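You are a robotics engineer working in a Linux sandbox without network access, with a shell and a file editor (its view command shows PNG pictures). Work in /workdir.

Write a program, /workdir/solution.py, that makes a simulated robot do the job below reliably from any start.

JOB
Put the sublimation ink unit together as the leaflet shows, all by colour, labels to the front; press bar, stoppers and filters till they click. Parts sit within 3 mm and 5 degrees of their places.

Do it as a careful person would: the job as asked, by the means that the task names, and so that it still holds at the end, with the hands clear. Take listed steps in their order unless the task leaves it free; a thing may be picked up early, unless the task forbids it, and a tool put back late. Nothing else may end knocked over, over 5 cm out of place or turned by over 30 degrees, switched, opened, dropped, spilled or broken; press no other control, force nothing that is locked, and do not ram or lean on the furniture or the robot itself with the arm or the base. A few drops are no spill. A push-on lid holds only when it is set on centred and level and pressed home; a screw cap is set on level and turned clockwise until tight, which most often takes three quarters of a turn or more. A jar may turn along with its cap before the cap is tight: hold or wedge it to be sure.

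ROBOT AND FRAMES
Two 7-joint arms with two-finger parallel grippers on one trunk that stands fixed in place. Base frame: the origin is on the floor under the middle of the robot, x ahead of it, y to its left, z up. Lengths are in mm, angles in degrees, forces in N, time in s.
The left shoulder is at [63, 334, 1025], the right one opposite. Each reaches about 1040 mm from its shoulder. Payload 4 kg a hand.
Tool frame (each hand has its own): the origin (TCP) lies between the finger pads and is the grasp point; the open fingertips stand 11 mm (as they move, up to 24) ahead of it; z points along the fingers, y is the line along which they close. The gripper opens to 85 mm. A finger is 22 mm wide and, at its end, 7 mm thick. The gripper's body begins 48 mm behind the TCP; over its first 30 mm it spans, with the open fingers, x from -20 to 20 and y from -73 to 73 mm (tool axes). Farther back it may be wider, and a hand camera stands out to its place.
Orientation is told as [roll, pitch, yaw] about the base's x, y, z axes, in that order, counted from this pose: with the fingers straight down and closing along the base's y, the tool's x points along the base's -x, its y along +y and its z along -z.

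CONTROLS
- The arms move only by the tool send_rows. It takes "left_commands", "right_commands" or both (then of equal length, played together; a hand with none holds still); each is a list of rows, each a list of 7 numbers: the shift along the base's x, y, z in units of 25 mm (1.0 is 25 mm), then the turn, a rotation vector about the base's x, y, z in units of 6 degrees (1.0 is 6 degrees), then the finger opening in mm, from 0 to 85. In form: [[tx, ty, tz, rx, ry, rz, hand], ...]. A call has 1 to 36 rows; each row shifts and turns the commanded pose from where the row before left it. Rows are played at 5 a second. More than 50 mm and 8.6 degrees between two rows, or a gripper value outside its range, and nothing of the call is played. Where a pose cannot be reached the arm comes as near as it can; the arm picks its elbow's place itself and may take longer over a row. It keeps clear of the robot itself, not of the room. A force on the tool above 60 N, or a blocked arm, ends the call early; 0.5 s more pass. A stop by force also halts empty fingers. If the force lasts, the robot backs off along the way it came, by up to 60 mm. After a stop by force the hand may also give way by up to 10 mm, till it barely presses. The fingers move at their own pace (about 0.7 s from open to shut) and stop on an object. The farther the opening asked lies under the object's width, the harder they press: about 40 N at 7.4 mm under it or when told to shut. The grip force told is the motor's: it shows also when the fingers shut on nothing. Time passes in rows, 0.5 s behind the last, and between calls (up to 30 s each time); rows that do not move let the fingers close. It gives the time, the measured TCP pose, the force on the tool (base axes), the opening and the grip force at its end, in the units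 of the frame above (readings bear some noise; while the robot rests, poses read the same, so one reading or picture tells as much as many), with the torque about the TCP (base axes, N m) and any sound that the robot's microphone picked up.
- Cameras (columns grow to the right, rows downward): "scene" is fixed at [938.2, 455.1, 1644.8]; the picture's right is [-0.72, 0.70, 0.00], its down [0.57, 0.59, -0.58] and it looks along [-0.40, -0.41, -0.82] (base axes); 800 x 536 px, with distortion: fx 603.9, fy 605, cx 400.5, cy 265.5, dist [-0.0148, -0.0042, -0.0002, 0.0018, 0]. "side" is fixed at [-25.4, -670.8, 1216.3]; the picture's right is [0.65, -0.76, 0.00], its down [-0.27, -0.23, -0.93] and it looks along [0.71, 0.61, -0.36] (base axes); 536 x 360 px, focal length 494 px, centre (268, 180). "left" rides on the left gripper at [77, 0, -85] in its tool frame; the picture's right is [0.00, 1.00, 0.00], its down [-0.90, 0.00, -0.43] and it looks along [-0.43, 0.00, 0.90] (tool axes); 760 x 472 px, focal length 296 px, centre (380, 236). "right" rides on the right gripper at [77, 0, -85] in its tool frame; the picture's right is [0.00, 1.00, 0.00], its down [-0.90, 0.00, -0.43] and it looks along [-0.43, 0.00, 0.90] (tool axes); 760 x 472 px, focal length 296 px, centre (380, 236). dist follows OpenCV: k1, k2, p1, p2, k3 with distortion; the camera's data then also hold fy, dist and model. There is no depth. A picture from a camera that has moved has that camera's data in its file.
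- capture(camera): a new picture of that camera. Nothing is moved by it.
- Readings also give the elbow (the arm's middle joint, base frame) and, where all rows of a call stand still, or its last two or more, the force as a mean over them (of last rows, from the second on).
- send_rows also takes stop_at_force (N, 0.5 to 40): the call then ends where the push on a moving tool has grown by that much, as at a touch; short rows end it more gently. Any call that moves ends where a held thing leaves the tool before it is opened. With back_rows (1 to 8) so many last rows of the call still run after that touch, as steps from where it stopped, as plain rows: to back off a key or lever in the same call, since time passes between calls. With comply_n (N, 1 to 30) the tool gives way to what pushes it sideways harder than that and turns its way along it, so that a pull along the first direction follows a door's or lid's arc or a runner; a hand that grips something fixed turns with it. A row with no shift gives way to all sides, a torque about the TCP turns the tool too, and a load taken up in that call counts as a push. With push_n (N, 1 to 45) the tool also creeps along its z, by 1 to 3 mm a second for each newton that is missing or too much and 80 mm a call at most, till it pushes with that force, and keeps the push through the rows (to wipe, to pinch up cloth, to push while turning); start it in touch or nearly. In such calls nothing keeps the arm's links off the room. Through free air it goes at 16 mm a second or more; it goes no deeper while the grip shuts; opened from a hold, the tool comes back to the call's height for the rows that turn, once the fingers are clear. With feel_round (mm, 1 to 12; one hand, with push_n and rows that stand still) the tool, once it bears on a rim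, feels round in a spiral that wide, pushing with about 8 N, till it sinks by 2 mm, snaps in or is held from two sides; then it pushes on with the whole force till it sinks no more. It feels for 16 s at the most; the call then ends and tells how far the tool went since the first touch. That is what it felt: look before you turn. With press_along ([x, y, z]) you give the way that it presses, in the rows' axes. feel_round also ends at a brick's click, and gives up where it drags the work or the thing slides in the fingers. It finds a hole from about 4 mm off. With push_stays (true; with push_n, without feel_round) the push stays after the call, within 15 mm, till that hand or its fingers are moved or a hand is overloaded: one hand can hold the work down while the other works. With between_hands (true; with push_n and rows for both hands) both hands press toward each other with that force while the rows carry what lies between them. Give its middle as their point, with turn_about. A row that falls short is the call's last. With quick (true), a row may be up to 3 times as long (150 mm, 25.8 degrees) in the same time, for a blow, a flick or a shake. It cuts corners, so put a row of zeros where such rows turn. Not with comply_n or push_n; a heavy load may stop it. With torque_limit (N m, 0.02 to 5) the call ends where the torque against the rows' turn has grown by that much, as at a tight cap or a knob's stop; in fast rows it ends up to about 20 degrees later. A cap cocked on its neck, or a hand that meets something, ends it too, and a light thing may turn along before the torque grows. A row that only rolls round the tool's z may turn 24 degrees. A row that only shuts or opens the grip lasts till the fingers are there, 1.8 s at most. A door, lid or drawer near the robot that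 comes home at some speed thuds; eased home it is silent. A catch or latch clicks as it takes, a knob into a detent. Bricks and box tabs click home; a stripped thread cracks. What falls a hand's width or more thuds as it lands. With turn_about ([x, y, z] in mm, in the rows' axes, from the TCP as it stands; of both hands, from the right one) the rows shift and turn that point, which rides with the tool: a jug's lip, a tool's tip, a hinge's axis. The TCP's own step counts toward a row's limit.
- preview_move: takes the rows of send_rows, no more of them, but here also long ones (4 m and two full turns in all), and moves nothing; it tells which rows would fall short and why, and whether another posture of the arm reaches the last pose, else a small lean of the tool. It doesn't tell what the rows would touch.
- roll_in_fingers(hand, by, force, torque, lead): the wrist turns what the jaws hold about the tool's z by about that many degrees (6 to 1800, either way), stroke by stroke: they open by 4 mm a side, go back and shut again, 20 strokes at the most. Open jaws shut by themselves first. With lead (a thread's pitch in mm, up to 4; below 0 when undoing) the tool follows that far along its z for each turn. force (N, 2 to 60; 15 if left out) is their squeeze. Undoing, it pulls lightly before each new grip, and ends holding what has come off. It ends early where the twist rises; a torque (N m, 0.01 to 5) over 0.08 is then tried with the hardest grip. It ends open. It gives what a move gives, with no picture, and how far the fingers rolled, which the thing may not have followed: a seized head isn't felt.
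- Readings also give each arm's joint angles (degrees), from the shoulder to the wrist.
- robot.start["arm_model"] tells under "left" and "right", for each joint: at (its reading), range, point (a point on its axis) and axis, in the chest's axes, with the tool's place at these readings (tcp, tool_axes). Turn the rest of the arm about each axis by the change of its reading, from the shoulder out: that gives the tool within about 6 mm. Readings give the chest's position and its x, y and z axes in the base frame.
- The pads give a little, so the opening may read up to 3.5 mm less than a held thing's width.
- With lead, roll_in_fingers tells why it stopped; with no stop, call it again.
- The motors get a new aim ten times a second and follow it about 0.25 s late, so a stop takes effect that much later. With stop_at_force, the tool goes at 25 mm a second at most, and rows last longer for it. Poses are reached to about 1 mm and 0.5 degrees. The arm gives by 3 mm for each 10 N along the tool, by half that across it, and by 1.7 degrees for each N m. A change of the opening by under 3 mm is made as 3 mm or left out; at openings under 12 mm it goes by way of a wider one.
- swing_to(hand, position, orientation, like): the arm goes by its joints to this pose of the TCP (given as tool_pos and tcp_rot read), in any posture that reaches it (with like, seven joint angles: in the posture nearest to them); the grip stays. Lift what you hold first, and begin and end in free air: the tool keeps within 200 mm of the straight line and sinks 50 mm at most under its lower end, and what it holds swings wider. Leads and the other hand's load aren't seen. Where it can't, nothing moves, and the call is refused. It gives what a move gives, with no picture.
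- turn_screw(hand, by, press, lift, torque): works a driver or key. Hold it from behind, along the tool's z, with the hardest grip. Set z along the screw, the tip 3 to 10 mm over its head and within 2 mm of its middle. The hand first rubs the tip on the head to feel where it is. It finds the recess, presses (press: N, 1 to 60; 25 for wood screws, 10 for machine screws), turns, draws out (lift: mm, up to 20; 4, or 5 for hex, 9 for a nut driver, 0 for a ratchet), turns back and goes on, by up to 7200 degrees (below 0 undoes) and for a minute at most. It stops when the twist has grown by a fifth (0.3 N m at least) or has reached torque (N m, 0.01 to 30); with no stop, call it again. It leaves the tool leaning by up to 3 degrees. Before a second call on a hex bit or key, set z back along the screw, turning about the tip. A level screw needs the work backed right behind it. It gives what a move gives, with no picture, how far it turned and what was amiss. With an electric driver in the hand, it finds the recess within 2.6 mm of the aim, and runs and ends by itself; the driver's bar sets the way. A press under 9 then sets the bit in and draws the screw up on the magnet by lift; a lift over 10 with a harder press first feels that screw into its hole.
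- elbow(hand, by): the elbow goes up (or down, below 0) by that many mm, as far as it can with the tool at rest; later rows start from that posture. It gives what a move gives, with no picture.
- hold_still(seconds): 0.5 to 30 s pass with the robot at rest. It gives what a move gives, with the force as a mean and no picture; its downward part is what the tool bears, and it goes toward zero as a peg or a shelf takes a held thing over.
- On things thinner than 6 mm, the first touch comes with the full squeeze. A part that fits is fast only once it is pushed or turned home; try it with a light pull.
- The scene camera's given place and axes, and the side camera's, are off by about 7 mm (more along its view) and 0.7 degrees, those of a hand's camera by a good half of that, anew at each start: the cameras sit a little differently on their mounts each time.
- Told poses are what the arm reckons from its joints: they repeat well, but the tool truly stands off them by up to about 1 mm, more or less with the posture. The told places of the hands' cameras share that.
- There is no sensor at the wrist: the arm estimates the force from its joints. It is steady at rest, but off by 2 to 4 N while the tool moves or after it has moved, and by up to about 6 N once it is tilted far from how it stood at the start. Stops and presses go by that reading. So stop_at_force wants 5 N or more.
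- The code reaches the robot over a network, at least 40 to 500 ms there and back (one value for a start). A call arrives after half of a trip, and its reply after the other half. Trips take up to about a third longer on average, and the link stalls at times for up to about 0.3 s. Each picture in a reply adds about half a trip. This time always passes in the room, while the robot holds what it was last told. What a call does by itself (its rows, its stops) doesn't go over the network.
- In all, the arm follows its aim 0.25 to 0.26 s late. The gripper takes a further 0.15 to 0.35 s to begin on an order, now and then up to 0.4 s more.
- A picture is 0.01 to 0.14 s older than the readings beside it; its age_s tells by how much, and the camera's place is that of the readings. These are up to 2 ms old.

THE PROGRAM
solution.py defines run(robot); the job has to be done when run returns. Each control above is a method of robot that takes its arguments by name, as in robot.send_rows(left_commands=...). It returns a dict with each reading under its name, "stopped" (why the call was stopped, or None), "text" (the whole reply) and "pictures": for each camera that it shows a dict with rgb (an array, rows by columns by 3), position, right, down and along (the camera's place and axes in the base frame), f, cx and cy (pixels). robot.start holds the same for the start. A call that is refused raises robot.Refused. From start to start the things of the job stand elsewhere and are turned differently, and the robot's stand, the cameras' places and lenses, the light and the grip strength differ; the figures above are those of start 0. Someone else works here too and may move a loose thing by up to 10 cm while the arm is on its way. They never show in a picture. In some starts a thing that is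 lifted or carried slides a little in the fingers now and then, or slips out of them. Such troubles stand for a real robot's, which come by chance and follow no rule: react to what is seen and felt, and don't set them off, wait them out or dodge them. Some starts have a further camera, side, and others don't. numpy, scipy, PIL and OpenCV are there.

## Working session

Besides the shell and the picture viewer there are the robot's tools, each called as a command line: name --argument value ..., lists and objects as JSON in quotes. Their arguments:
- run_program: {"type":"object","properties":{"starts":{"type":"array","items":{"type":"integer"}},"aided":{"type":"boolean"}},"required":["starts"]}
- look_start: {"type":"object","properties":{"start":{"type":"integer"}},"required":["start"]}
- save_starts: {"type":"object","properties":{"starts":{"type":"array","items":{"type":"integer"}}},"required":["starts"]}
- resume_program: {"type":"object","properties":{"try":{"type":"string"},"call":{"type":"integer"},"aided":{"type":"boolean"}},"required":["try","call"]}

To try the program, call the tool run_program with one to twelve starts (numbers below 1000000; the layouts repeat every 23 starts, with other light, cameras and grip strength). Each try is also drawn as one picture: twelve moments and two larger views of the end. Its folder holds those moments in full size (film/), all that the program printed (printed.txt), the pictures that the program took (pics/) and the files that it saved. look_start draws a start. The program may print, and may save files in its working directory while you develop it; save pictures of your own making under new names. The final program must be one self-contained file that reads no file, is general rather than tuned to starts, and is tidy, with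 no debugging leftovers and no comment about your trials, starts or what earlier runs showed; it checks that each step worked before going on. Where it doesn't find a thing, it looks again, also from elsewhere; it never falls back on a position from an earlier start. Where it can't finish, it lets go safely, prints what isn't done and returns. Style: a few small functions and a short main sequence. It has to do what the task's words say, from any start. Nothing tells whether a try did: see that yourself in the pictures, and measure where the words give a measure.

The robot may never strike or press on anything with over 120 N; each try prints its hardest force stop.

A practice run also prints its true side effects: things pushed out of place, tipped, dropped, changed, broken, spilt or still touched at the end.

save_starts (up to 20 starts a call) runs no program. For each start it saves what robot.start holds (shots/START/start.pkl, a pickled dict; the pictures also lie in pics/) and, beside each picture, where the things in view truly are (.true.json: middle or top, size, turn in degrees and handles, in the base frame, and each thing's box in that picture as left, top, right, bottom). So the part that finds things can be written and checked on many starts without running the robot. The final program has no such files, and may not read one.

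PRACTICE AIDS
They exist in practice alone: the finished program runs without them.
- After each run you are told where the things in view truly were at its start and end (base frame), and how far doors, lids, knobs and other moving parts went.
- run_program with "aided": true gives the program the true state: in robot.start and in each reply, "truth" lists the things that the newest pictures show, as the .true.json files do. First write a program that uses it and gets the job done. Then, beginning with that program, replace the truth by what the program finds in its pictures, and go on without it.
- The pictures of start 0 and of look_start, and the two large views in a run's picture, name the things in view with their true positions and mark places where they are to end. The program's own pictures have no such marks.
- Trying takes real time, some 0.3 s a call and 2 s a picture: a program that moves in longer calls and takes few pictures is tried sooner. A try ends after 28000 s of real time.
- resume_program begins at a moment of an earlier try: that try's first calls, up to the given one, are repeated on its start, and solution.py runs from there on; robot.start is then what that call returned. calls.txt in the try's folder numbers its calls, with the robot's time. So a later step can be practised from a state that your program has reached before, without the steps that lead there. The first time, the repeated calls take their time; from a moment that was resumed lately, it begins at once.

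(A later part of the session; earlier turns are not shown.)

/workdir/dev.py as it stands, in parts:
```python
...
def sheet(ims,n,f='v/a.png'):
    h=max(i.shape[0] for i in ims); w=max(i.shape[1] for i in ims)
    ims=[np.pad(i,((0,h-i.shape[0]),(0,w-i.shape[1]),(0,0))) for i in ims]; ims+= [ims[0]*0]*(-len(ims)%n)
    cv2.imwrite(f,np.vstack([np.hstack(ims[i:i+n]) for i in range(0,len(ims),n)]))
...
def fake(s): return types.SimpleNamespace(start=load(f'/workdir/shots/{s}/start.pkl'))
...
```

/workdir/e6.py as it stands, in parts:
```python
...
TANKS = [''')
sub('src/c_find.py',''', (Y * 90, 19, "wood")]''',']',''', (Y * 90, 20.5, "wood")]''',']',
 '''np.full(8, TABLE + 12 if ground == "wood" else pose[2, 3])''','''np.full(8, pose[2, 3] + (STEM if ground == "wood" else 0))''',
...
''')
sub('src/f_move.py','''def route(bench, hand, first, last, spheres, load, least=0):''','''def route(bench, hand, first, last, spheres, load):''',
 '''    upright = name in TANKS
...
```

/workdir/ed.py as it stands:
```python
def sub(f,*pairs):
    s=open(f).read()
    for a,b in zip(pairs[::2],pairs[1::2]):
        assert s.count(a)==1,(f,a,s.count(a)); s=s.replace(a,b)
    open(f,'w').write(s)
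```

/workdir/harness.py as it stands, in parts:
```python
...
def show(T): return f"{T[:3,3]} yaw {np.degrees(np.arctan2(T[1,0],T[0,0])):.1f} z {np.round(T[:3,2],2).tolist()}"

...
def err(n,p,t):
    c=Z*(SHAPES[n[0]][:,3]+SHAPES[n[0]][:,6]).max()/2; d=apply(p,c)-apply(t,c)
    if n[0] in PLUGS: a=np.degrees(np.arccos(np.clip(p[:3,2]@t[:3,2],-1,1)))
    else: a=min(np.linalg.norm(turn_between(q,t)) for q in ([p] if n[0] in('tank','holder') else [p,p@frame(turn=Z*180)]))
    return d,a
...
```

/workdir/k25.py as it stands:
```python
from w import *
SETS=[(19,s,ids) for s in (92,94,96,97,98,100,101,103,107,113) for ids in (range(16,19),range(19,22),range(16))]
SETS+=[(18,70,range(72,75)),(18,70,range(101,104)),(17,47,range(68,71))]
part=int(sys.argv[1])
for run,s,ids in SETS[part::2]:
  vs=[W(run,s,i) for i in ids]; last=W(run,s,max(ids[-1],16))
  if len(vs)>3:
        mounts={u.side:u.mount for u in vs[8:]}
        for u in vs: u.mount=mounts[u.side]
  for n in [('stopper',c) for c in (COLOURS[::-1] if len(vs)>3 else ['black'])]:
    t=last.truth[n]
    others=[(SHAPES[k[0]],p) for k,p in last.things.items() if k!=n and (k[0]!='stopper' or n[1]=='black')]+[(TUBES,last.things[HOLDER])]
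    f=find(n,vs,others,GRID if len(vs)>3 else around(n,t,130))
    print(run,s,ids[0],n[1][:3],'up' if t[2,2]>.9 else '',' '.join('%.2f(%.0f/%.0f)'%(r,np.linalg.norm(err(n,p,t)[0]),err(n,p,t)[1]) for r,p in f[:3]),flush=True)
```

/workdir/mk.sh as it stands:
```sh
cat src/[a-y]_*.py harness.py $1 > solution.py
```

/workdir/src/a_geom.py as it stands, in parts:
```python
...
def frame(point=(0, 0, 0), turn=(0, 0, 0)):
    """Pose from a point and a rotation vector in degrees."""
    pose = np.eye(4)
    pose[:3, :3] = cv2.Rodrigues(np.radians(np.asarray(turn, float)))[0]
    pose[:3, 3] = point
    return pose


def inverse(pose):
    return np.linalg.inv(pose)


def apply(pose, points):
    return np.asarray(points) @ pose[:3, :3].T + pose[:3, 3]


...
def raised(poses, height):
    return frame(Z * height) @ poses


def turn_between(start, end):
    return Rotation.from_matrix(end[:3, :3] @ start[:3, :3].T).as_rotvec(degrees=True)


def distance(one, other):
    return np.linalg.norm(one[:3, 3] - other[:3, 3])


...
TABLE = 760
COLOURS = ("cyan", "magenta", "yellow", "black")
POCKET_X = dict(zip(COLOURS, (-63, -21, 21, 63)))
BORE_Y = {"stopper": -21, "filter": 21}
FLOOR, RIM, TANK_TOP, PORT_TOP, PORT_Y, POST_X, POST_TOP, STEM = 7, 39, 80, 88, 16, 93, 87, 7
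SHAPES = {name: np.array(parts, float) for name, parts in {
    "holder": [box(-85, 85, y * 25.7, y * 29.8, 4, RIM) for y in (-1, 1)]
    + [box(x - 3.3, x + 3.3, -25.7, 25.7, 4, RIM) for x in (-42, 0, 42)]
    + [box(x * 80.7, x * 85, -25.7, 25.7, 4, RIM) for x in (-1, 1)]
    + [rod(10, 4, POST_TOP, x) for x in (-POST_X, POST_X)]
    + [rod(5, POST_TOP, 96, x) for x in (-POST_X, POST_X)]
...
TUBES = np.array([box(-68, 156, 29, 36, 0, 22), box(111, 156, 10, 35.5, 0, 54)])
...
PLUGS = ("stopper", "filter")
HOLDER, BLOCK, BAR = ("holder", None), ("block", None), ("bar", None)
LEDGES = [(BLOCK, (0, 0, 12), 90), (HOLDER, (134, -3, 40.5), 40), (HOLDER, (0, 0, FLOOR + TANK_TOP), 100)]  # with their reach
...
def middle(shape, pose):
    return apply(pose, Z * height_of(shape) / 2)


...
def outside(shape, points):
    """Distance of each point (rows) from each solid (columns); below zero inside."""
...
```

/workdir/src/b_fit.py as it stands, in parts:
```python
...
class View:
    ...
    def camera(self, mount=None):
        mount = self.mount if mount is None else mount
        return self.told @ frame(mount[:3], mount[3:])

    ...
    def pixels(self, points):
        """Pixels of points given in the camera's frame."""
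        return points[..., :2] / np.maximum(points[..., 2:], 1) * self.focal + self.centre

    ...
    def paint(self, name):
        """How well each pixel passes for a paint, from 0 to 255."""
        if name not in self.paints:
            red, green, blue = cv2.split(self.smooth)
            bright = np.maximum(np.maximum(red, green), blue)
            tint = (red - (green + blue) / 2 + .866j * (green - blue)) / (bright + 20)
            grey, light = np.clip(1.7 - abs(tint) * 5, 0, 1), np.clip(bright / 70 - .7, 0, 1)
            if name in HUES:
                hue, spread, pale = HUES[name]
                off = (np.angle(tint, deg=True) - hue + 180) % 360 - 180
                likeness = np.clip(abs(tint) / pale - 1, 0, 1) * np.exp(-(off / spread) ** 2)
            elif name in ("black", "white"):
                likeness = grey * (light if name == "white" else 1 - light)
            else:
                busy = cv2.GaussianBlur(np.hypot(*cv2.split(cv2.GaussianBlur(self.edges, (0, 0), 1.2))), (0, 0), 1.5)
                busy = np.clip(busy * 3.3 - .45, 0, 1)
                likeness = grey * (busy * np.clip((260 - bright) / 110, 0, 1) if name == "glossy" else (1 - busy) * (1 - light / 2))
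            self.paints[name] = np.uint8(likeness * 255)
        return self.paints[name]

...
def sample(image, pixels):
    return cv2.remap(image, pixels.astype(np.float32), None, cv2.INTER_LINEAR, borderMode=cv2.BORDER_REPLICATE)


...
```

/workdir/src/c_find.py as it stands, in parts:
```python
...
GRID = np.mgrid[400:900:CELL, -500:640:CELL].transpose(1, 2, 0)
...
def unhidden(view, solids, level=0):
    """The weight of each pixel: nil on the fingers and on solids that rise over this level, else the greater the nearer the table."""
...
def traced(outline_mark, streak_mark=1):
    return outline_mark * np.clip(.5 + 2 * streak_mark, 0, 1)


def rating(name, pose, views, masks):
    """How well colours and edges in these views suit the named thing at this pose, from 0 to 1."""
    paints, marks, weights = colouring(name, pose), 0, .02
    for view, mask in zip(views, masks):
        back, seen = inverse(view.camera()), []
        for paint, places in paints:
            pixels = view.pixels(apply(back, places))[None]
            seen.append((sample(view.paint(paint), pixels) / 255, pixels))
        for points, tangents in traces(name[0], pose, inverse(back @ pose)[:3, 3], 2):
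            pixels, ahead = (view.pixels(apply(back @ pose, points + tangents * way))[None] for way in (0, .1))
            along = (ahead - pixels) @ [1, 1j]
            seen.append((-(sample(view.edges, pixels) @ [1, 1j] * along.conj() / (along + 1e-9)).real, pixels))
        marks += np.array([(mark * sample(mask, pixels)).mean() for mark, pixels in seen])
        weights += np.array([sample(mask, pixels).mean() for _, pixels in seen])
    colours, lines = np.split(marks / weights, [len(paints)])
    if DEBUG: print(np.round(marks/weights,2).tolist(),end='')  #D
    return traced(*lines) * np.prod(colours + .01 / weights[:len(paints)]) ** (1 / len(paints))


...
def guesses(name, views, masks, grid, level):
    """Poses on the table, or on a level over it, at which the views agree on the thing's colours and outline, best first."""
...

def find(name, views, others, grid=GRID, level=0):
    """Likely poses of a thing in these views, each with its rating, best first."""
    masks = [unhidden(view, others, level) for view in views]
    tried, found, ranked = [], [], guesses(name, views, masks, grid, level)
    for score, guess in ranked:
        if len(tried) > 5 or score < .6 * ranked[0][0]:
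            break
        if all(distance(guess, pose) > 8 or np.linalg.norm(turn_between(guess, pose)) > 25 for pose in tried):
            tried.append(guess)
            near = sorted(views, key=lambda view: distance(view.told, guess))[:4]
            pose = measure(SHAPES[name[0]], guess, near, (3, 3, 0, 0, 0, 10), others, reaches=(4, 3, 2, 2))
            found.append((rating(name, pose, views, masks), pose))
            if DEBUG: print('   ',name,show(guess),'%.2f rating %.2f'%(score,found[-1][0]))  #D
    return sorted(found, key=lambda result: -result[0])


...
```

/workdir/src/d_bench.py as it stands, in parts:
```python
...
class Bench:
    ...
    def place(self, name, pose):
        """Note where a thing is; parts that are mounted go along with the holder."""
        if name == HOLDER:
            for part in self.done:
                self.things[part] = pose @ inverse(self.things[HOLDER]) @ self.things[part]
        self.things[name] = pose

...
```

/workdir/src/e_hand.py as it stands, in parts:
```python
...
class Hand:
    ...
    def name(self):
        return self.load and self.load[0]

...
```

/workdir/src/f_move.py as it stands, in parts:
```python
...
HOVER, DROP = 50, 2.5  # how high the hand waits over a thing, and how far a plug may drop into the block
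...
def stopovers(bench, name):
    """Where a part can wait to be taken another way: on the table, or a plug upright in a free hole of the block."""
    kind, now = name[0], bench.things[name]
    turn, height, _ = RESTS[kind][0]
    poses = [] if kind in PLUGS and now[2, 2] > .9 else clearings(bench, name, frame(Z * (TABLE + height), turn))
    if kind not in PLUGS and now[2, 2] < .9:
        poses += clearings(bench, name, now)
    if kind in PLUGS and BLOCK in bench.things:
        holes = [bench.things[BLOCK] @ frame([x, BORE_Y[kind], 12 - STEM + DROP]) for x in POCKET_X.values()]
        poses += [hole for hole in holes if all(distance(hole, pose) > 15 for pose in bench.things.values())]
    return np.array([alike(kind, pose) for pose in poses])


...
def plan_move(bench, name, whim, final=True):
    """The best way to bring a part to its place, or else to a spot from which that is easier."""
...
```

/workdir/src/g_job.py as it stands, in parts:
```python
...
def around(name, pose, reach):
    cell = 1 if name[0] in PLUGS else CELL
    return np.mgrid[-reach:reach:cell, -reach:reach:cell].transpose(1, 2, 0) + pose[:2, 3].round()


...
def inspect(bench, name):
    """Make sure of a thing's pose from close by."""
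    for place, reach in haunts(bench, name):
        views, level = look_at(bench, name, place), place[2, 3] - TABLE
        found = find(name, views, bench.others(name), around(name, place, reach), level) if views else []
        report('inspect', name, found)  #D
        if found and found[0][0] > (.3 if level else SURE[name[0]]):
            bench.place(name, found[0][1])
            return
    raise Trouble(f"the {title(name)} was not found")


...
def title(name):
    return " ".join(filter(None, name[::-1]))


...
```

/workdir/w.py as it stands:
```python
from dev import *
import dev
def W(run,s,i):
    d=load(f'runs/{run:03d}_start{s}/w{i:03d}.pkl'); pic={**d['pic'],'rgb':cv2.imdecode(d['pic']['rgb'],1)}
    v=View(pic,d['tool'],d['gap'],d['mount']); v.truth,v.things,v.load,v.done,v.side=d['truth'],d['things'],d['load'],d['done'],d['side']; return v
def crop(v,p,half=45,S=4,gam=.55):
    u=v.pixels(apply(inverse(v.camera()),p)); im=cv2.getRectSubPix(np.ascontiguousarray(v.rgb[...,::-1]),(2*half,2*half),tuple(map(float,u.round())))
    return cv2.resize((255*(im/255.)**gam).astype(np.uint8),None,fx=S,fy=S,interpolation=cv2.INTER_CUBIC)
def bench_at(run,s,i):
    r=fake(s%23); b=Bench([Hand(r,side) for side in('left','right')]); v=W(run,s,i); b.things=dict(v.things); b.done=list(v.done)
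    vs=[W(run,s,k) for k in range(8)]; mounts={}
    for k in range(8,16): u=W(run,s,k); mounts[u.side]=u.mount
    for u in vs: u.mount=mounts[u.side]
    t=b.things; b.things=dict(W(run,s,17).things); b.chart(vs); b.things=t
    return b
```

View /workdir/v/a.png

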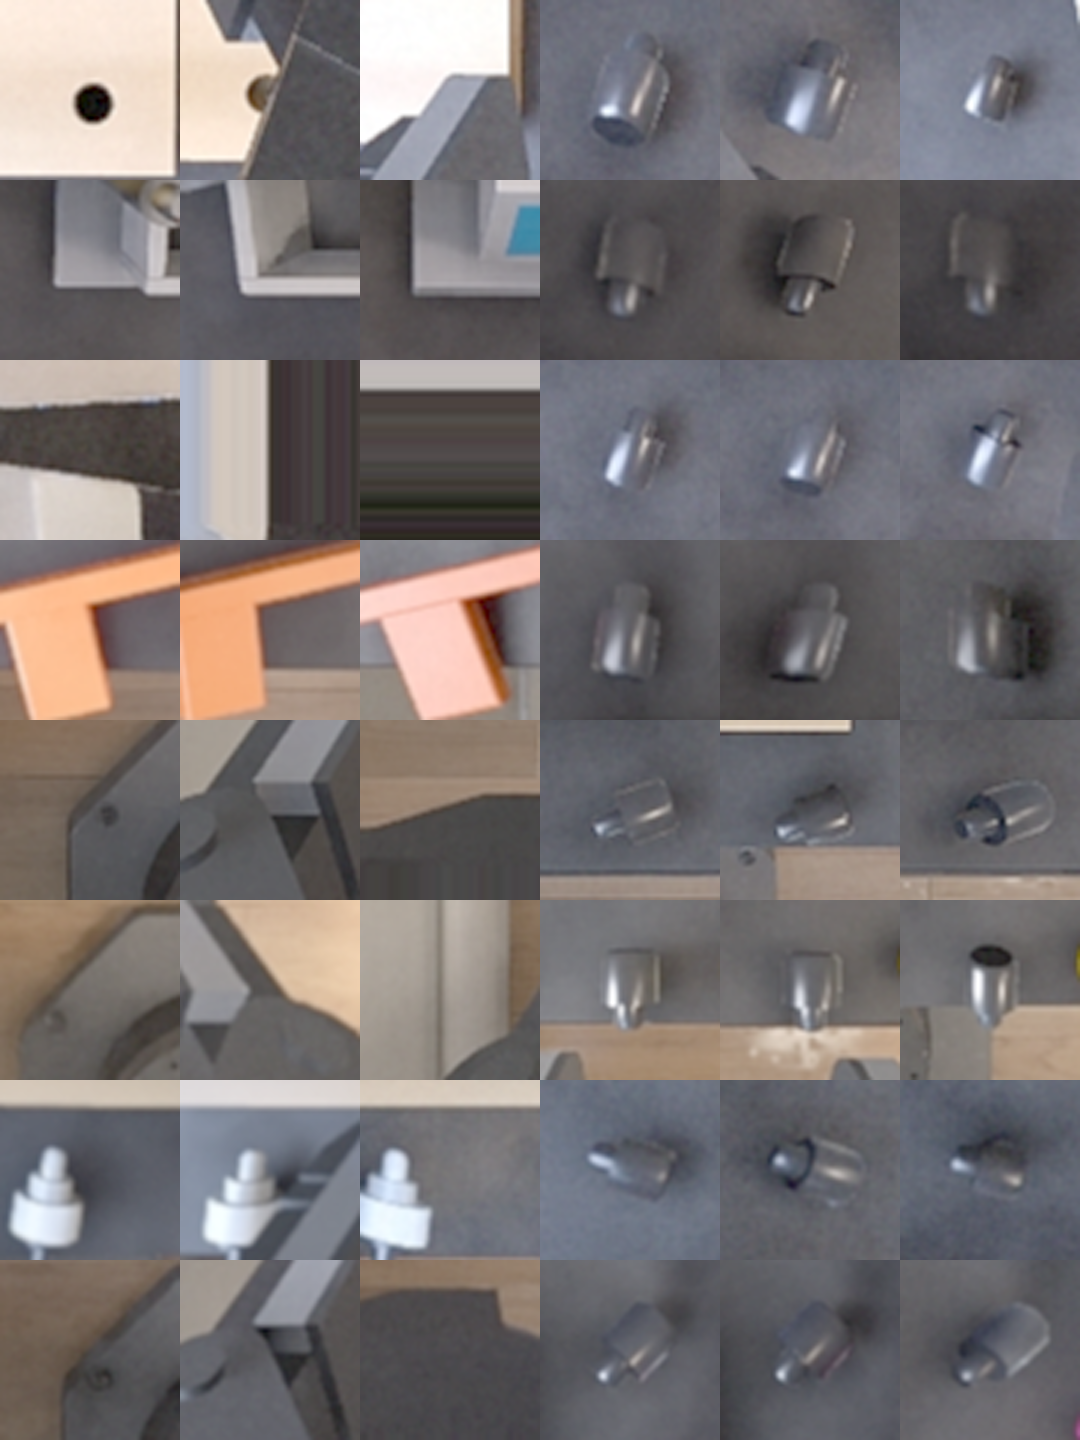

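```bash
cd /workdir && export OMP_NUM_THREADS=1 OPENBLAS_NUM_THREADS=1 && cat > k28.py <<'E'
from w import *
import dev
ims=[]
for run,s,n in [(19,96,('filter','cyan')),(19,96,('stopper','cyan')),(19,92,('filter','black')),(19,107,('filter','black')),(19,113,('filter','yellow')),(19,98,('filter','black'))]:
    ids=range(16)
    vs=[W(run,s,i) for i in ids]; last=W(run,s,max(ids[-1],16)); t=last.truth[n]
    mounts={u.side:u.mount for u in vs[8:]}
    for u in vs: u.mount=mounts[u.side]
    others=[(SHAPES[k[0]],p) for k,p in last.things.items() if k[0] not in PLUGS]+[(TUBES,last.things[HOLDER])]
    masks=[unhidden(v,others) for v in vs]
    rk=guesses(n,vs,masks,GRID,0); best=[(i,round(float(sc),2)) for i,(sc,p) in enumerate(rk) if np.linalg.norm(err(n,p,t)[0])<4 and err(n,p,t)[1]<20][:1]
    dev.DEBUG=True; print(s,n,show(t),'top guess %.2f'%rk[0][0],'true guess',best,'truth rating',end=' '); print('%.2f'%rating(n,t,vs,masks)); dev.DEBUG=False
    for v in sorted(vs,key=lambda v:distance(v.told,t))[:7]: ims.append(crop(v,middle(SHAPES['stopper'],t),36,3,.6))
sheet(ims,7)
E
python3 k28.py
```

```text
96 ('filter', 'cyan') [581.  -66.8 768. ] yaw 43.0 z [-0.73, -0.68, 0.0] top guess 0.27 true guess [(4, 0.14)] truth rating [0.91, 0.73, 0.25]0.20
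96 ('stopper', 'cyan') [ 609. -126.  765.] yaw -90.0 z [0.0, 0.0, 1.0] top guess 0.67 true guess [(0, 0.67)] truth rating [0.99, 0.96, 0.66]0.64
92 ('filter', 'black') [519.4  99.8 768. ] yaw 27.0 z [-0.89, -0.45, 0.0] top guess 0.19 true guess [(137, 0.11)] truth rating [0.92, 0.35, 0.31]0.18
107 ('filter', 'black') [480.9 -25.1 768. ] yaw -8.0 z [-0.99, 0.14, 0.0] top guess 0.17 true guess [] truth rating [0.88, 0.08, 0.3]0.08
113 ('filter', 'yellow') [ 489.7 -150.4  768. ] yaw 145.0 z [0.82, -0.57, 0.0] top guess 0.13 true guess [] truth rating [0.89, 0.0, 0.06]0.00
98 ('filter', 'black') [472.7 -71.8 761.7] yaw 14.0 z [-0.85, -0.21, 0.48] top guess 0.28 true guess [(0, 0.28)] truth rating [0.86, 0.17, 0.05]0.02
```

View /workdir/v/a.png

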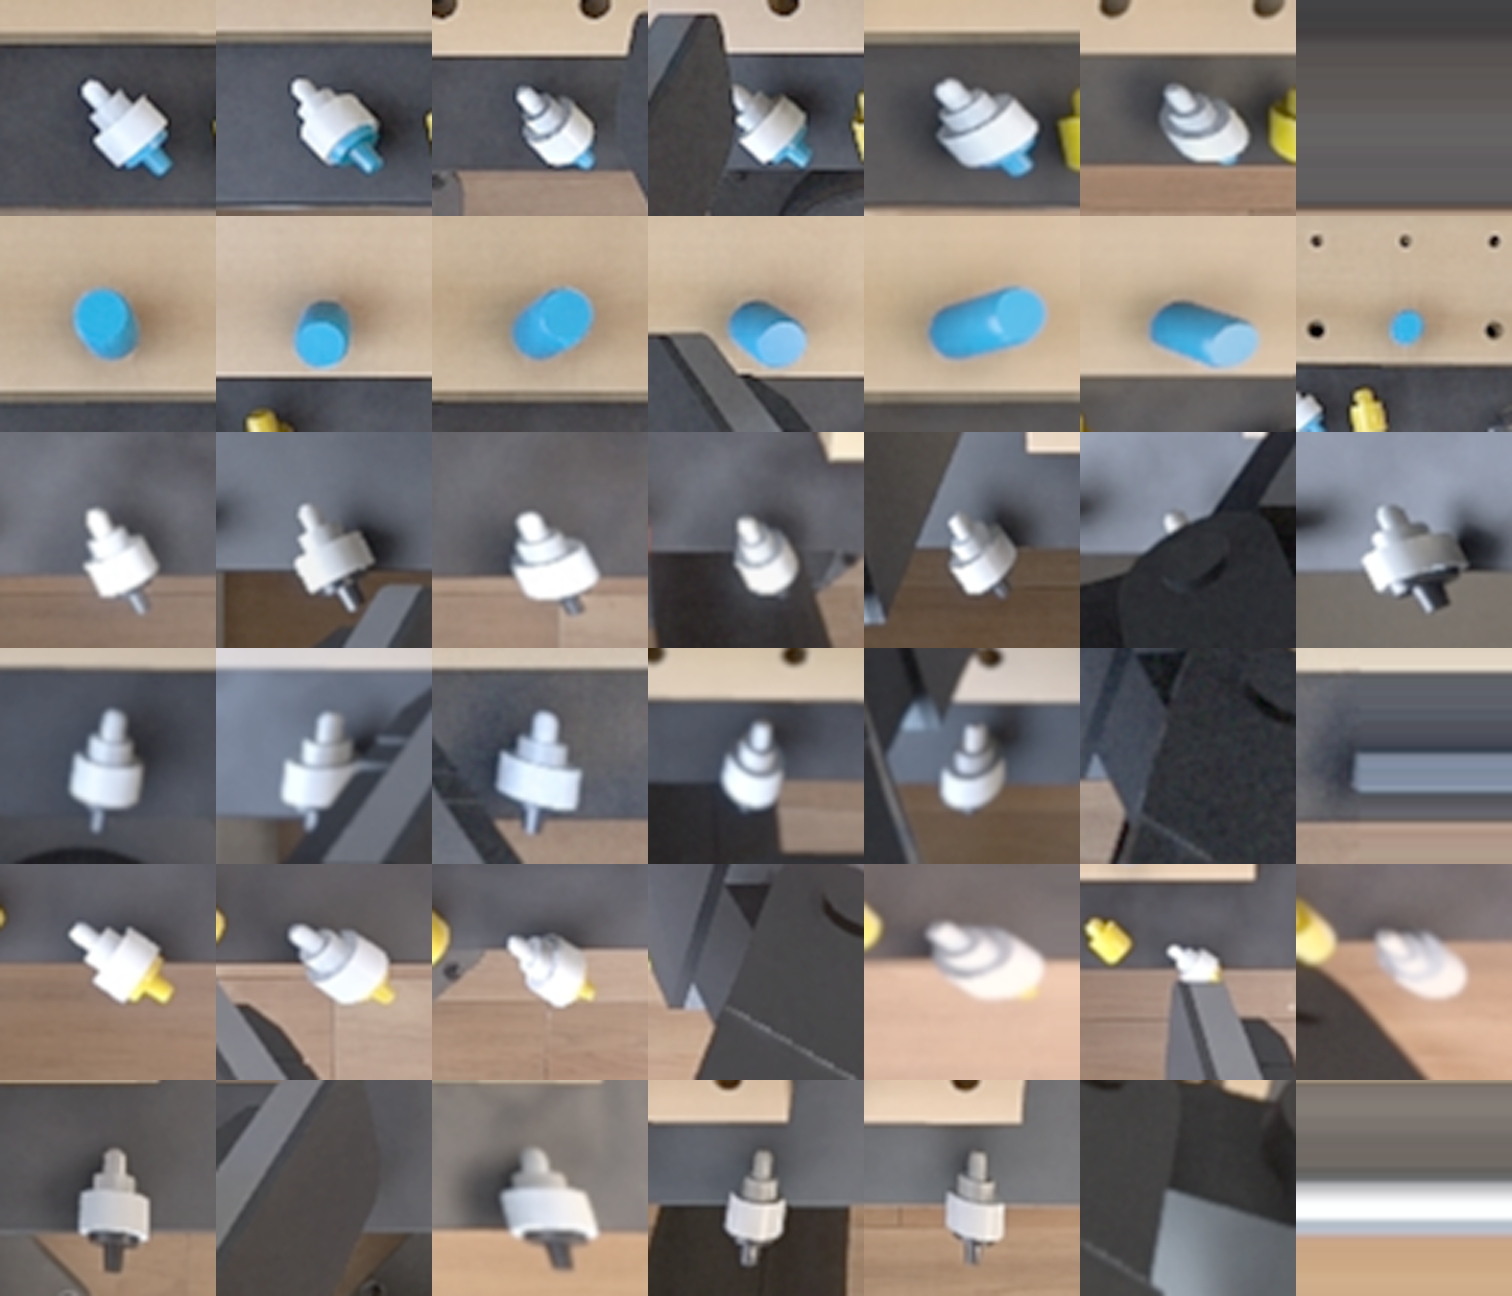

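```bash
cd /workdir && export OMP_NUM_THREADS=1 OPENBLAS_NUM_THREADS=1 && python3 - <<'E'
from ed import sub
sub('src/b_fit.py','''            elif name in ("black", "white"):
                likeness = grey * (light if name == "white" else 1 - light)
''','''            elif name in ("black", "white"):
                likeness = grey * (light if name == "white" else np.clip((165 - bright) / 100, 0, 1))
''','''likeness = grey * (busy * np.clip((260 - bright) / 110, 0, 1) if name == "glossy" else (1 - busy) * (1 - light / 2))''',
'''likeness = grey * busy * np.clip((260 - bright) / 110, 0, 1) if name == "glossy" else .2 + .8 * grey * (1 - busy) * (1 - light / 2)''')
sub('src/c_find.py','''def find(name, views, others, grid=GRID, level=0):''','''def possible(kind, pose, others):
    """Whether a thing can be there: a plug stands upright only in a hole of its size, and nothing lies within another thing."""
    if kind in PLUGS and pose[2, 2] > .9:
        return all(min(distance(pose, hole) for hole in holes(kind, at)) < 6 for shape, at in others if shape is SHAPES["block"])
    return all(outside(shape, apply(inverse(at) @ pose, SHAPES[kind][:, 1:4])).min() > 3 for shape, at in others if shape is not TUBES)


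def holes(kind, block):
    return [block @ frame([x, BORE_Y[kind], 12 - STEM]) for x in POCKET_X.values()]


def find(name, views, others, grid=GRID, level=0):''',
'''    tried, found, ranked = [], [], guesses(name, views, masks, grid, level)
    for score, guess in ranked:
        if len(tried) > 5 or score < .6 * ranked[0][0]:
            break
        if all(distance(guess, pose) > 8 or np.linalg.norm(turn_between(guess, pose)) > 25 for pose in tried):
            tried.append(guess)
''','''    tried, found = [], []
    for score, guess in guesses(name, views, masks, grid, level):
        if len(tried) > 5 or tried and score < .5 * tried[0][0]:
            break
        fresh = all(distance(guess, pose) > 8 or np.linalg.norm(turn_between(guess, pose)) > 25 for _, pose in tried)
        if fresh and possible(name[0], guess, others):
            tried.append((score, guess))
''','''    return traced(*lines) * np.prod(colours + .01 / weights[:len(paints)]) ** (1 / len(paints))''','''    boost = 1.3 if paints[0][0] == "glossy" else 1  # black on the dark table shows but faintly
    return boost * traced(*lines) * np.prod(colours + .01 / weights[:len(paints)]) ** (1 / len(paints))''')
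sub('src/f_move.py','''        holes = [bench.things[BLOCK] @ frame([x, BORE_Y[kind], 12 - STEM + DROP]) for x in POCKET_X.values()]
        poses += [hole for hole in holes if all(distance(hole, pose) > 15 for pose in bench.things.values())]''',
'''        poses += [raised(hole, DROP) for hole in holes(kind, bench.things[BLOCK])
                  if all(distance(hole, pose) > 15 for pose in bench.things.values())]''')
E
cat > k29.py <<'E'
# plugs in saved surveys
from w import *
import os,re
part=int(sys.argv[1])
runs=[(int(m[1]),int(m[2])) for d in sorted(glob.glob('runs/*_start*')) if os.path.exists(d+'/w016.pkl') for m in [re.search(r'(\d+)_start(\d+)',d)] if int(m[1])>=int(sys.argv[2])]
for run,s in runs[part::2]:
    vs=[W(run,s,i) for i in range(16)]; last=W(run,s,16); truth=vs[-1].truth
    mounts={u.side:u.mount for u in vs[8:]}
    for u in vs: u.mount=mounts[u.side]
    r=fake(s%23); b=Bench([Hand(r,side) for side in('left','right')]); b.things={k:p for k,p in last.things.items() if k[0] not in PLUGS}
    out=''; t0=time.time()
    for n in itertools.product(PLUGS[::-1],COLOURS):
        f=find(n,vs,b.others(n))
        if f and f[0][0]>.12: b.place(n,f[0][1])
        if n not in truth: continue
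        E=[(r,np.linalg.norm(err(n,p,truth[n])[0]),err(n,p,truth[n])[1]) for r,p in f]
        far=max([r for r,d,a in E if d>12],default=0)
        out+=' %s%s%s'%(n[1][0],n[0][0],'^' if truth[n][2,2]>.95 else '')+(' NONE' if not f else ' %02.0f/%02.0f'%(E[0][0]*100,far*100)+('!(%.0f %.0f)'%E[0][1:] if E[0][1]>4 or E[0][2]>22 else ''))
    print(run,s,out,'%.0fs'%(time.time()-t0),flush=True)
E
(python3 k29.py 0 16 > v/o0.txt &  python3 k29.py 1 16 > v/o1.txt; wait); cat v/o0.txt v/o1.txt | sort -k2,2n
```

```text
16 0  cf 43/00 mf 33/00 yf 34/00 bf 30/11 cs 42/00 ms 47/00 ys 47/00 bs 10/00!(7 1) 23s
16 1  cf 37/10 mf 40/00 yf 35/00 bf^ 47/00 cs 42/00 ms^ 67/00 ys 48/00 bs 35/00 23s
16 2  cf^ 42/00 mf 47/00 yf 40/00 bf 39/00 cs 19/00 ms 36/00 ys 44/00 bs 20/00 19s
17 46  cf 42/09 mf 30/11 yf 28/06 bf 27/13 cs 38/00 ms 44/00 ys 40/00 bs 25/03 20s
17 47  cf 41/11 mf 40/00 yf 34/00 bf^ 49/00 cs 54/00 ms^ 64/00 ys 44/00 bs 38/00 24s
17 49  cf 31/00 mf 38/00 yf 42/00 bf 35/00 cs 52/00 ms 46/00 ys 45/00 bs 30/07 20s
17 53  cf 36/00 mf 40/00 yf 40/00 bf 28/08 cs 45/00 ms 36/00 ys 38/00 bs^ 70/00 24s
18 69  cf 45/00 mf 39/00 yf 37/00 bf 31/02 cs 44/00 ms 46/00 ys 45/00 bs 14/00!(6 1) 29s
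18 70  cf 37/11 mf 41/00 yf 35/00 bf^ 49/00 cs 47/00 ms^ 61/00 ys 42/00 bs 31/00 23s
18 72  cf 27/00 mf 37/00 yf 38/00 bf 31/00 cs 46/00 ms 40/00 ys 39/00 bs 31/17 28s
18 87  cf^ 49/00 mf^ 44/00 yf 41/00 bf 38/00 cs 43/00 ms 51/00 ys 51/00 bs 35/00 21s
19 92  cf 42/10 mf 29/05 yf 27/07 bf 27/14 cs 41/00 ms 45/00 ys 38/00 bs 08/00!(0 24) 22s
19 94  cf^ 45/00 mf 45/00 yf 35/00 bf 37/00 cs 20/00 ms 37/00 ys 40/00 bs 31/00 26s
19 96  cf 36/10 mf 48/00 yf^ 39/00 bf 37/00 cs^ 75/00 ms 50/00 ys 39/00 bs 11/03 26s
19 97  cf^ 46/00 mf 39/00 yf 36/00 bf^ 49/00 cs 41/00 ms 32/00 ys 47/00 bs 25/00 29s
19 98  cf 43/08 mf 35/15 yf 46/00 bf 37/04 cs^ 68/00 ms 46/00 ys 49/00 bs 31/00 28s
19 100  cf 43/10 mf^ 44/00 yf 48/00 bf 41/00 cs 50/00 ms 43/00 ys 39/00 bs 39/00 24s
19 101  cf 46/06 mf 34/09 yf 41/00 bf^ 41/00 cs 48/00 ms 35/00 ys 35/00 bs 23/06 25s
19 103  cf 37/11 mf^ 46/00 yf 49/00 bf 47/00 cs 50/00 ms 44/00 ys 45/00 bs 26/10 24s
19 107  cf 42/09 mf 34/08 yf 35/00 bf 13/13!(391 3) cs^ 54/00 ms 42/00 ys 46/00 bs 09/05!(2 33) 30s
19 113  cf 48/00 mf 45/00 yf 33/00!(2 90) bf^ 51/00 cs^ 70/00 ms 42/00 ys 43/00 bs 34/00 24s
```

```bash
cd /workdir && export OMP_NUM_THREADS=1 OPENBLAS_NUM_THREADS=1 && cat > k30.py <<'E'
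from w import *
import dev
for s in (107,101,92,96):
  n=('filter','black'); vs=[W(19,s,i) for i in range(16)]; t=vs[-1].truth[n]
  mounts={u.side:u.mount for u in vs[8:]}
  for u in vs: u.mount=mounts[u.side]
  for v in sorted(vs,key=lambda v:distance(v.told,t))[:4]:
    px=v.pixels(apply(inverse(v.camera())@t,np.array([[0,0,25],[0,0,28],[0,0,16]])))[None]
    sm=v.smooth.reshape(-1,3); tint=(sm[:,0]-(sm[:,1]+sm[:,2])/2+.866j*(sm[:,1]-sm[:,2]))/(sm.max(1)+20)
    g=sm[abs(tint)<.2]
    print(s,v.side,sample(v.smooth,px)[0].round().astype(int).tolist(),'median',np.median(sm,0).round(),'cast',np.median(g/g.mean(1,keepdims=True),0).round(2))
E
python3 k30.py
```

```text
107 right [[85, 99, 122], [97, 109, 132], [207, 226, 250]] median [45. 45. 51.] cast [0.9 1.  1.1]
107 right [[76, 86, 107], [77, 87, 107], [182, 196, 224]] median [62. 63. 67.] cast [0.9 1.  1.1]
107 left [[140, 159, 197], [133, 148, 181], [225, 244, 254]] median [43. 46. 54.] cast [0.9 1.  1.1]
107 right [[245, 255, 255], [161, 176, 190], [123, 135, 154]] median [43. 47. 54.] cast [0.9 1.  1.1]
101 right [[46, 48, 62], [46, 48, 61], [46, 49, 61]] median [65. 63. 71.] cast [0.9 1.  1.1]
101 right [[65, 74, 91], [66, 74, 94], [20, 19, 28]] median [63. 64. 75.] cast [0.9 1.  1.1]
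101 right [[27, 26, 33], [124, 136, 170], [90, 99, 125]] median [76. 76. 84.] cast [0.9 1.  1.1]
101 right [[18, 19, 28], [46, 50, 62], [41, 42, 55]] median [50. 52. 62.] cast [0.9 1.  1.1]
92 left [[113, 117, 124], [110, 116, 130], [253, 254, 254]] median [65. 65. 68.] cast [1.  1.  1.1]
92 right [[38, 42, 51], [47, 52, 59], [172, 182, 198]] median [51. 50. 48.] cast [0.9 1.  1.1]
92 left [[254, 254, 255], [76, 81, 95], [185, 196, 205]] median [55. 53. 56.] cast [1. 1. 1.]
92 left [[245, 245, 245], [244, 245, 246], [222, 229, 239]] median [53. 52. 57.] cast [1.  1.  1.1]
96 right [[17, 16, 18], [18, 18, 20], [189, 203, 227]] median [60. 59. 61.] cast [0.9 1.  1.1]
96 right [[160, 165, 180], [80, 83, 89], [118, 133, 156]] median [47. 49. 54.] cast [0.9 1.  1.1]
96 right [[38, 36, 37], [30, 30, 33], [206, 220, 242]] median [58. 54. 55.] cast [0.9 1.  1.1]
96 right [[200, 211, 231], [209, 217, 232], [170, 182, 204]] median [46. 46. 48.] cast [1.  1.  1.1]
```

```bash
cd /workdir && export OMP_NUM_THREADS=1 OPENBLAS_NUM_THREADS=1 && python3 - <<'E'
from ed import sub
sub('src/b_fit.py','''            elif name in ("black", "white"):
                likeness = grey * (light if name == "white" else np.clip((165 - bright) / 100, 0, 1))
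''','''            elif name == "white":
                likeness = grey * light
            elif name == "black":
                likeness = np.clip(2.2 - abs(tint) * 6, 0, 1) * np.clip((215 - bright) / 150, 0, 1)
''')
E
(python3 k29.py 0 17 > v/o0.txt &  python3 k29.py 1 17 > v/o1.txt; wait); cat v/o0.txt v/o1.txt | sort -k2,2n | sed -E 's/ (cf|mf|yf|cs|ms|ys)\^? [0-9\/]+//g'; (python3 k25.py 0 > v/o0.txt &  python3 k25.py 1 > v/o1.txt; wait); cat v/o0.txt v/o1.txt | sort -k4,4 -k3,3n -k2,2n | grep bla | grep -v " 0 bla"
```

```text
17 46  bf 28/13 bs 25/03 20s
17 47  bf^ 50/00 bs 38/00 18s
17 49  bf 36/00 bs 30/07 17s
17 53  bf 28/08 bs^ 73/00 16s
18 69  bf 32/02 bs 14/00!(6 1) 17s
18 70  bf^ 49/00 bs 31/00 17s
18 72  bf 32/00 bs 31/17 22s
18 87  bf 38/00 bs 35/00 21s
19 92  bf 28/10 bs 08/00!(0 24) 23s
19 94  bf 39/00 bs 31/00 22s
19 96  bf 37/00 bs 11/03 23s
19 97  bf^ 50/00 bs 25/00 19s
19 98  bf 37/04 bs 31/00 20s
19 100  bf 41/00 bs 39/00 23s
19 101  bf^ 44/00 bs 23/06 22s
19 103  bf 47/00 bs 26/10 19s
19 107  bf 28/13 bs 27/03 20s
19 113 !(2 90) bf^ 51/00 bs 34/00 23s
19 92 16 bla  0.26(0/1) 0.21(7/177) 0.15(166/87)
19 94 16 bla  0.36(1/2) 0.11(6/175)
19 96 16 bla  0.35(2/0) 0.16(2/167) 0.14(5/38)
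19 97 16 bla  0.27(1/1) 0.18(2/173) 0.10(111/156)
19 98 16 bla  0.48(1/1) 0.21(2/168)
19 100 16 bla  0.35(0/3) 0.14(4/173) 0.08(111/163)
19 101 16 bla  0.28(1/2) 0.24(98/90) 0.13(5/175)
19 103 16 bla  0.29(1/1)
19 107 16 bla  0.33(1/2) 0.09(122/143) 0.09(2/160)
19 113 16 bla  0.45(2/0)
19 92 19 bla  0.33(0/2) 0.17(7/178) 0.07(1/24)
19 94 19 bla  0.37(1/0)
19 96 19 bla  0.39(2/1) 0.09(4/53)
19 97 19 bla  0.30(1/2) 0.15(3/178) 0.10(5/154)
19 98 19 bla  0.40(1/1) 0.20(2/168) 0.16(125/169)
19 100 19 bla  0.38(0/1) 0.17(5/171) 0.07(113/157)
19 101 19 bla  0.23(1/1) 0.11(98/90) 0.08(4/23)
19 103 19 bla  0.30(1/0)
19 107 19 bla  0.35(1/3) 0.13(96/160) 0.07(2/157)
19 113 19 bla  0.44(2/0)
17 47 68 bla  0.45(1/1) 0.17(5/31) 0.17(4/22)
18 70 72 bla  0.43(1/0) 0.18(90/90) 0.15(5/32)
18 70 101 bla  0.39(0/6) 0.29(2/9) 0.15(5/27)
```

```bash
cd /workdir && export OMP_NUM_THREADS=1 OPENBLAS_NUM_THREADS=1 && python3 - <<'E'
from ed import sub
sub('src/c_find.py','''    boost = 1.3 if paints[0][0] == "glossy" else 1  # black on the dark table shows but faintly
    return boost * traced''','''    scale = 1.3 if paints[0][0] == "glossy" else .7 if paints[-1][0] == "wood" else 1  # by how well it stands out there
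    return scale * traced''')
E
cat > k31.py <<'E'
from w import *
import dev
n=('stopper','black')
v=W(18,70,107); t=v.truth[n]; print(show(t), apply(inverse(v.things[HOLDER]),middle(SHAPES['stopper'],t)))
ims=[]
for ids in (range(105,108),range(108,111)):
    vs=[W(18,70,i) for i in ids]
    b=bench_at(18,70,107)
    for base,point,reach in LEDGES:
        place=b.things[base]@frame(point)
        f=find(n,vs,b.others(n),around(n,place,reach),place[2,3]-TABLE)
        print(base,point,' '.join('%.2f(%.0f/%.0f)'%(r,np.linalg.norm(err(n,p,t)[0]),err(n,p,t)[1]) for r,p in f[:3]))
    ims+=[crop(v,middle(SHAPES['stopper'],t),40,3,.7) for v in vs]
sheet(ims,6)
E
python3 k31.py; cat k14.py
```

```text
[689.1 -69.8 807. ] yaw 113.0 z [0.39, -0.92, 0.0] [149.    2.2  47. ]
('block', None) (0, 0, 12) 0.15(172/81) 0.14(169/178) 0.11(158/153)
('holder', None) (134, -3, 40.5) 0.16(52/173) 0.12(52/140) 0.11(7/86)
('holder', None) (0, 0, 87) 0.15(75/9) 0.10(74/72) 0.06(116/71)
('block', None) (0, 0, 12) 0.09(169/7) 0.08(165/121) 0.07(171/103)
('holder', None) (134, -3, 40.5) 0.31(3/83) 0.24(63/158) 0.16(57/68)
('holder', None) (0, 0, 87) 0.09(187/37) 0.06(150/28) 0.03(122/9)
from w import *
def tilt(T): return np.degrees(np.arccos(-T[2,2]))
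b=bench_at(18,69,57); n=BAR; print(show(b.things[n]))
ways=grips('bar'); starts=alike('bar',b.things[n])
for k,(g,w,c) in enumerate(ways):
    for t in starts@g:
        sp=hand_balls(w+6)
        if abs(t[2,1])<.2 and t[2,2]<.1 and lowest(t[None],sp)[0]>TABLE-.7 and k%2:
            j,c=b.hands[0].postures(t[None]); print('lean %.0f tilt %.0f'%(tilt(g),tilt(t)),c.round(1),leeway(b,b.hands[0],j,sp,n).round(1))
```

View /workdir/v/a.png

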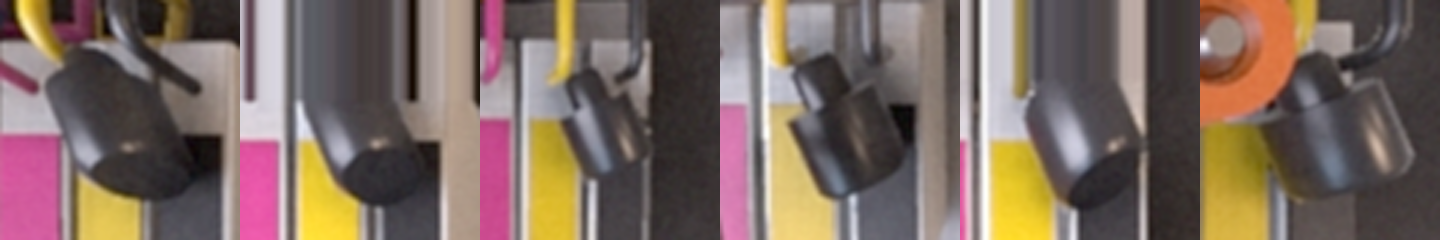

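```bash
cd /workdir && export OMP_NUM_THREADS=1 OPENBLAS_NUM_THREADS=1 && cat > k32.py <<'E'
from w import *
def tilt(T): return np.degrees(np.arccos(-T[2,2]))
def P(b,n):
    try:
        t0=time.time(); p=plan_move(b,n,0); print(title(n),p.hand.side,'cost %.1f'%p.cost,p.width,p.slack,'lean %.0f tilt %.0f>%.0f'%(tilt(p.grip),tilt(p.pick@p.grip),tilt(p.target@p.grip)),p.final,'%.0fs'%(time.time()-t0))
    except Trouble as e: print(title(n),e)
n=('stopper','black')
vs=[W(18,70,i) for i in range(108,111)]; b=bench_at(18,70,107); base,point,reach=LEDGES[1]; place=b.things[base]@frame(point)
f=find(n,vs,b.others(n),around(n,place,reach),place[2,3]-TABLE); print(show(f[0][1])); b.things[n]=f[0][1]; P(b,n)
b=bench_at(18,69,57); print(show(b.things[BAR])); P(b,BAR)
E
python3 k32.py
```

```text
[703.2 -76.5 807.5] yaw -150.1 z [-0.87, -0.5, 0.0]
black stopper left cost 6.5 14 12 lean 27 tilt 63>27 True 2s
[765.  186.6 768.8] yaw 94.4 z [0.98, 0.08, -0.16]
bar left cost 17.6 22 12 lean 115 tilt 16>16 False 2s
```

```bash
cd /workdir && sed -i 's/(.3 if level else SURE/(.28 if level else SURE/' src/g_job.py && sh mk.sh && python3 -m py_compile solution.py
```

```text
(no output)
```

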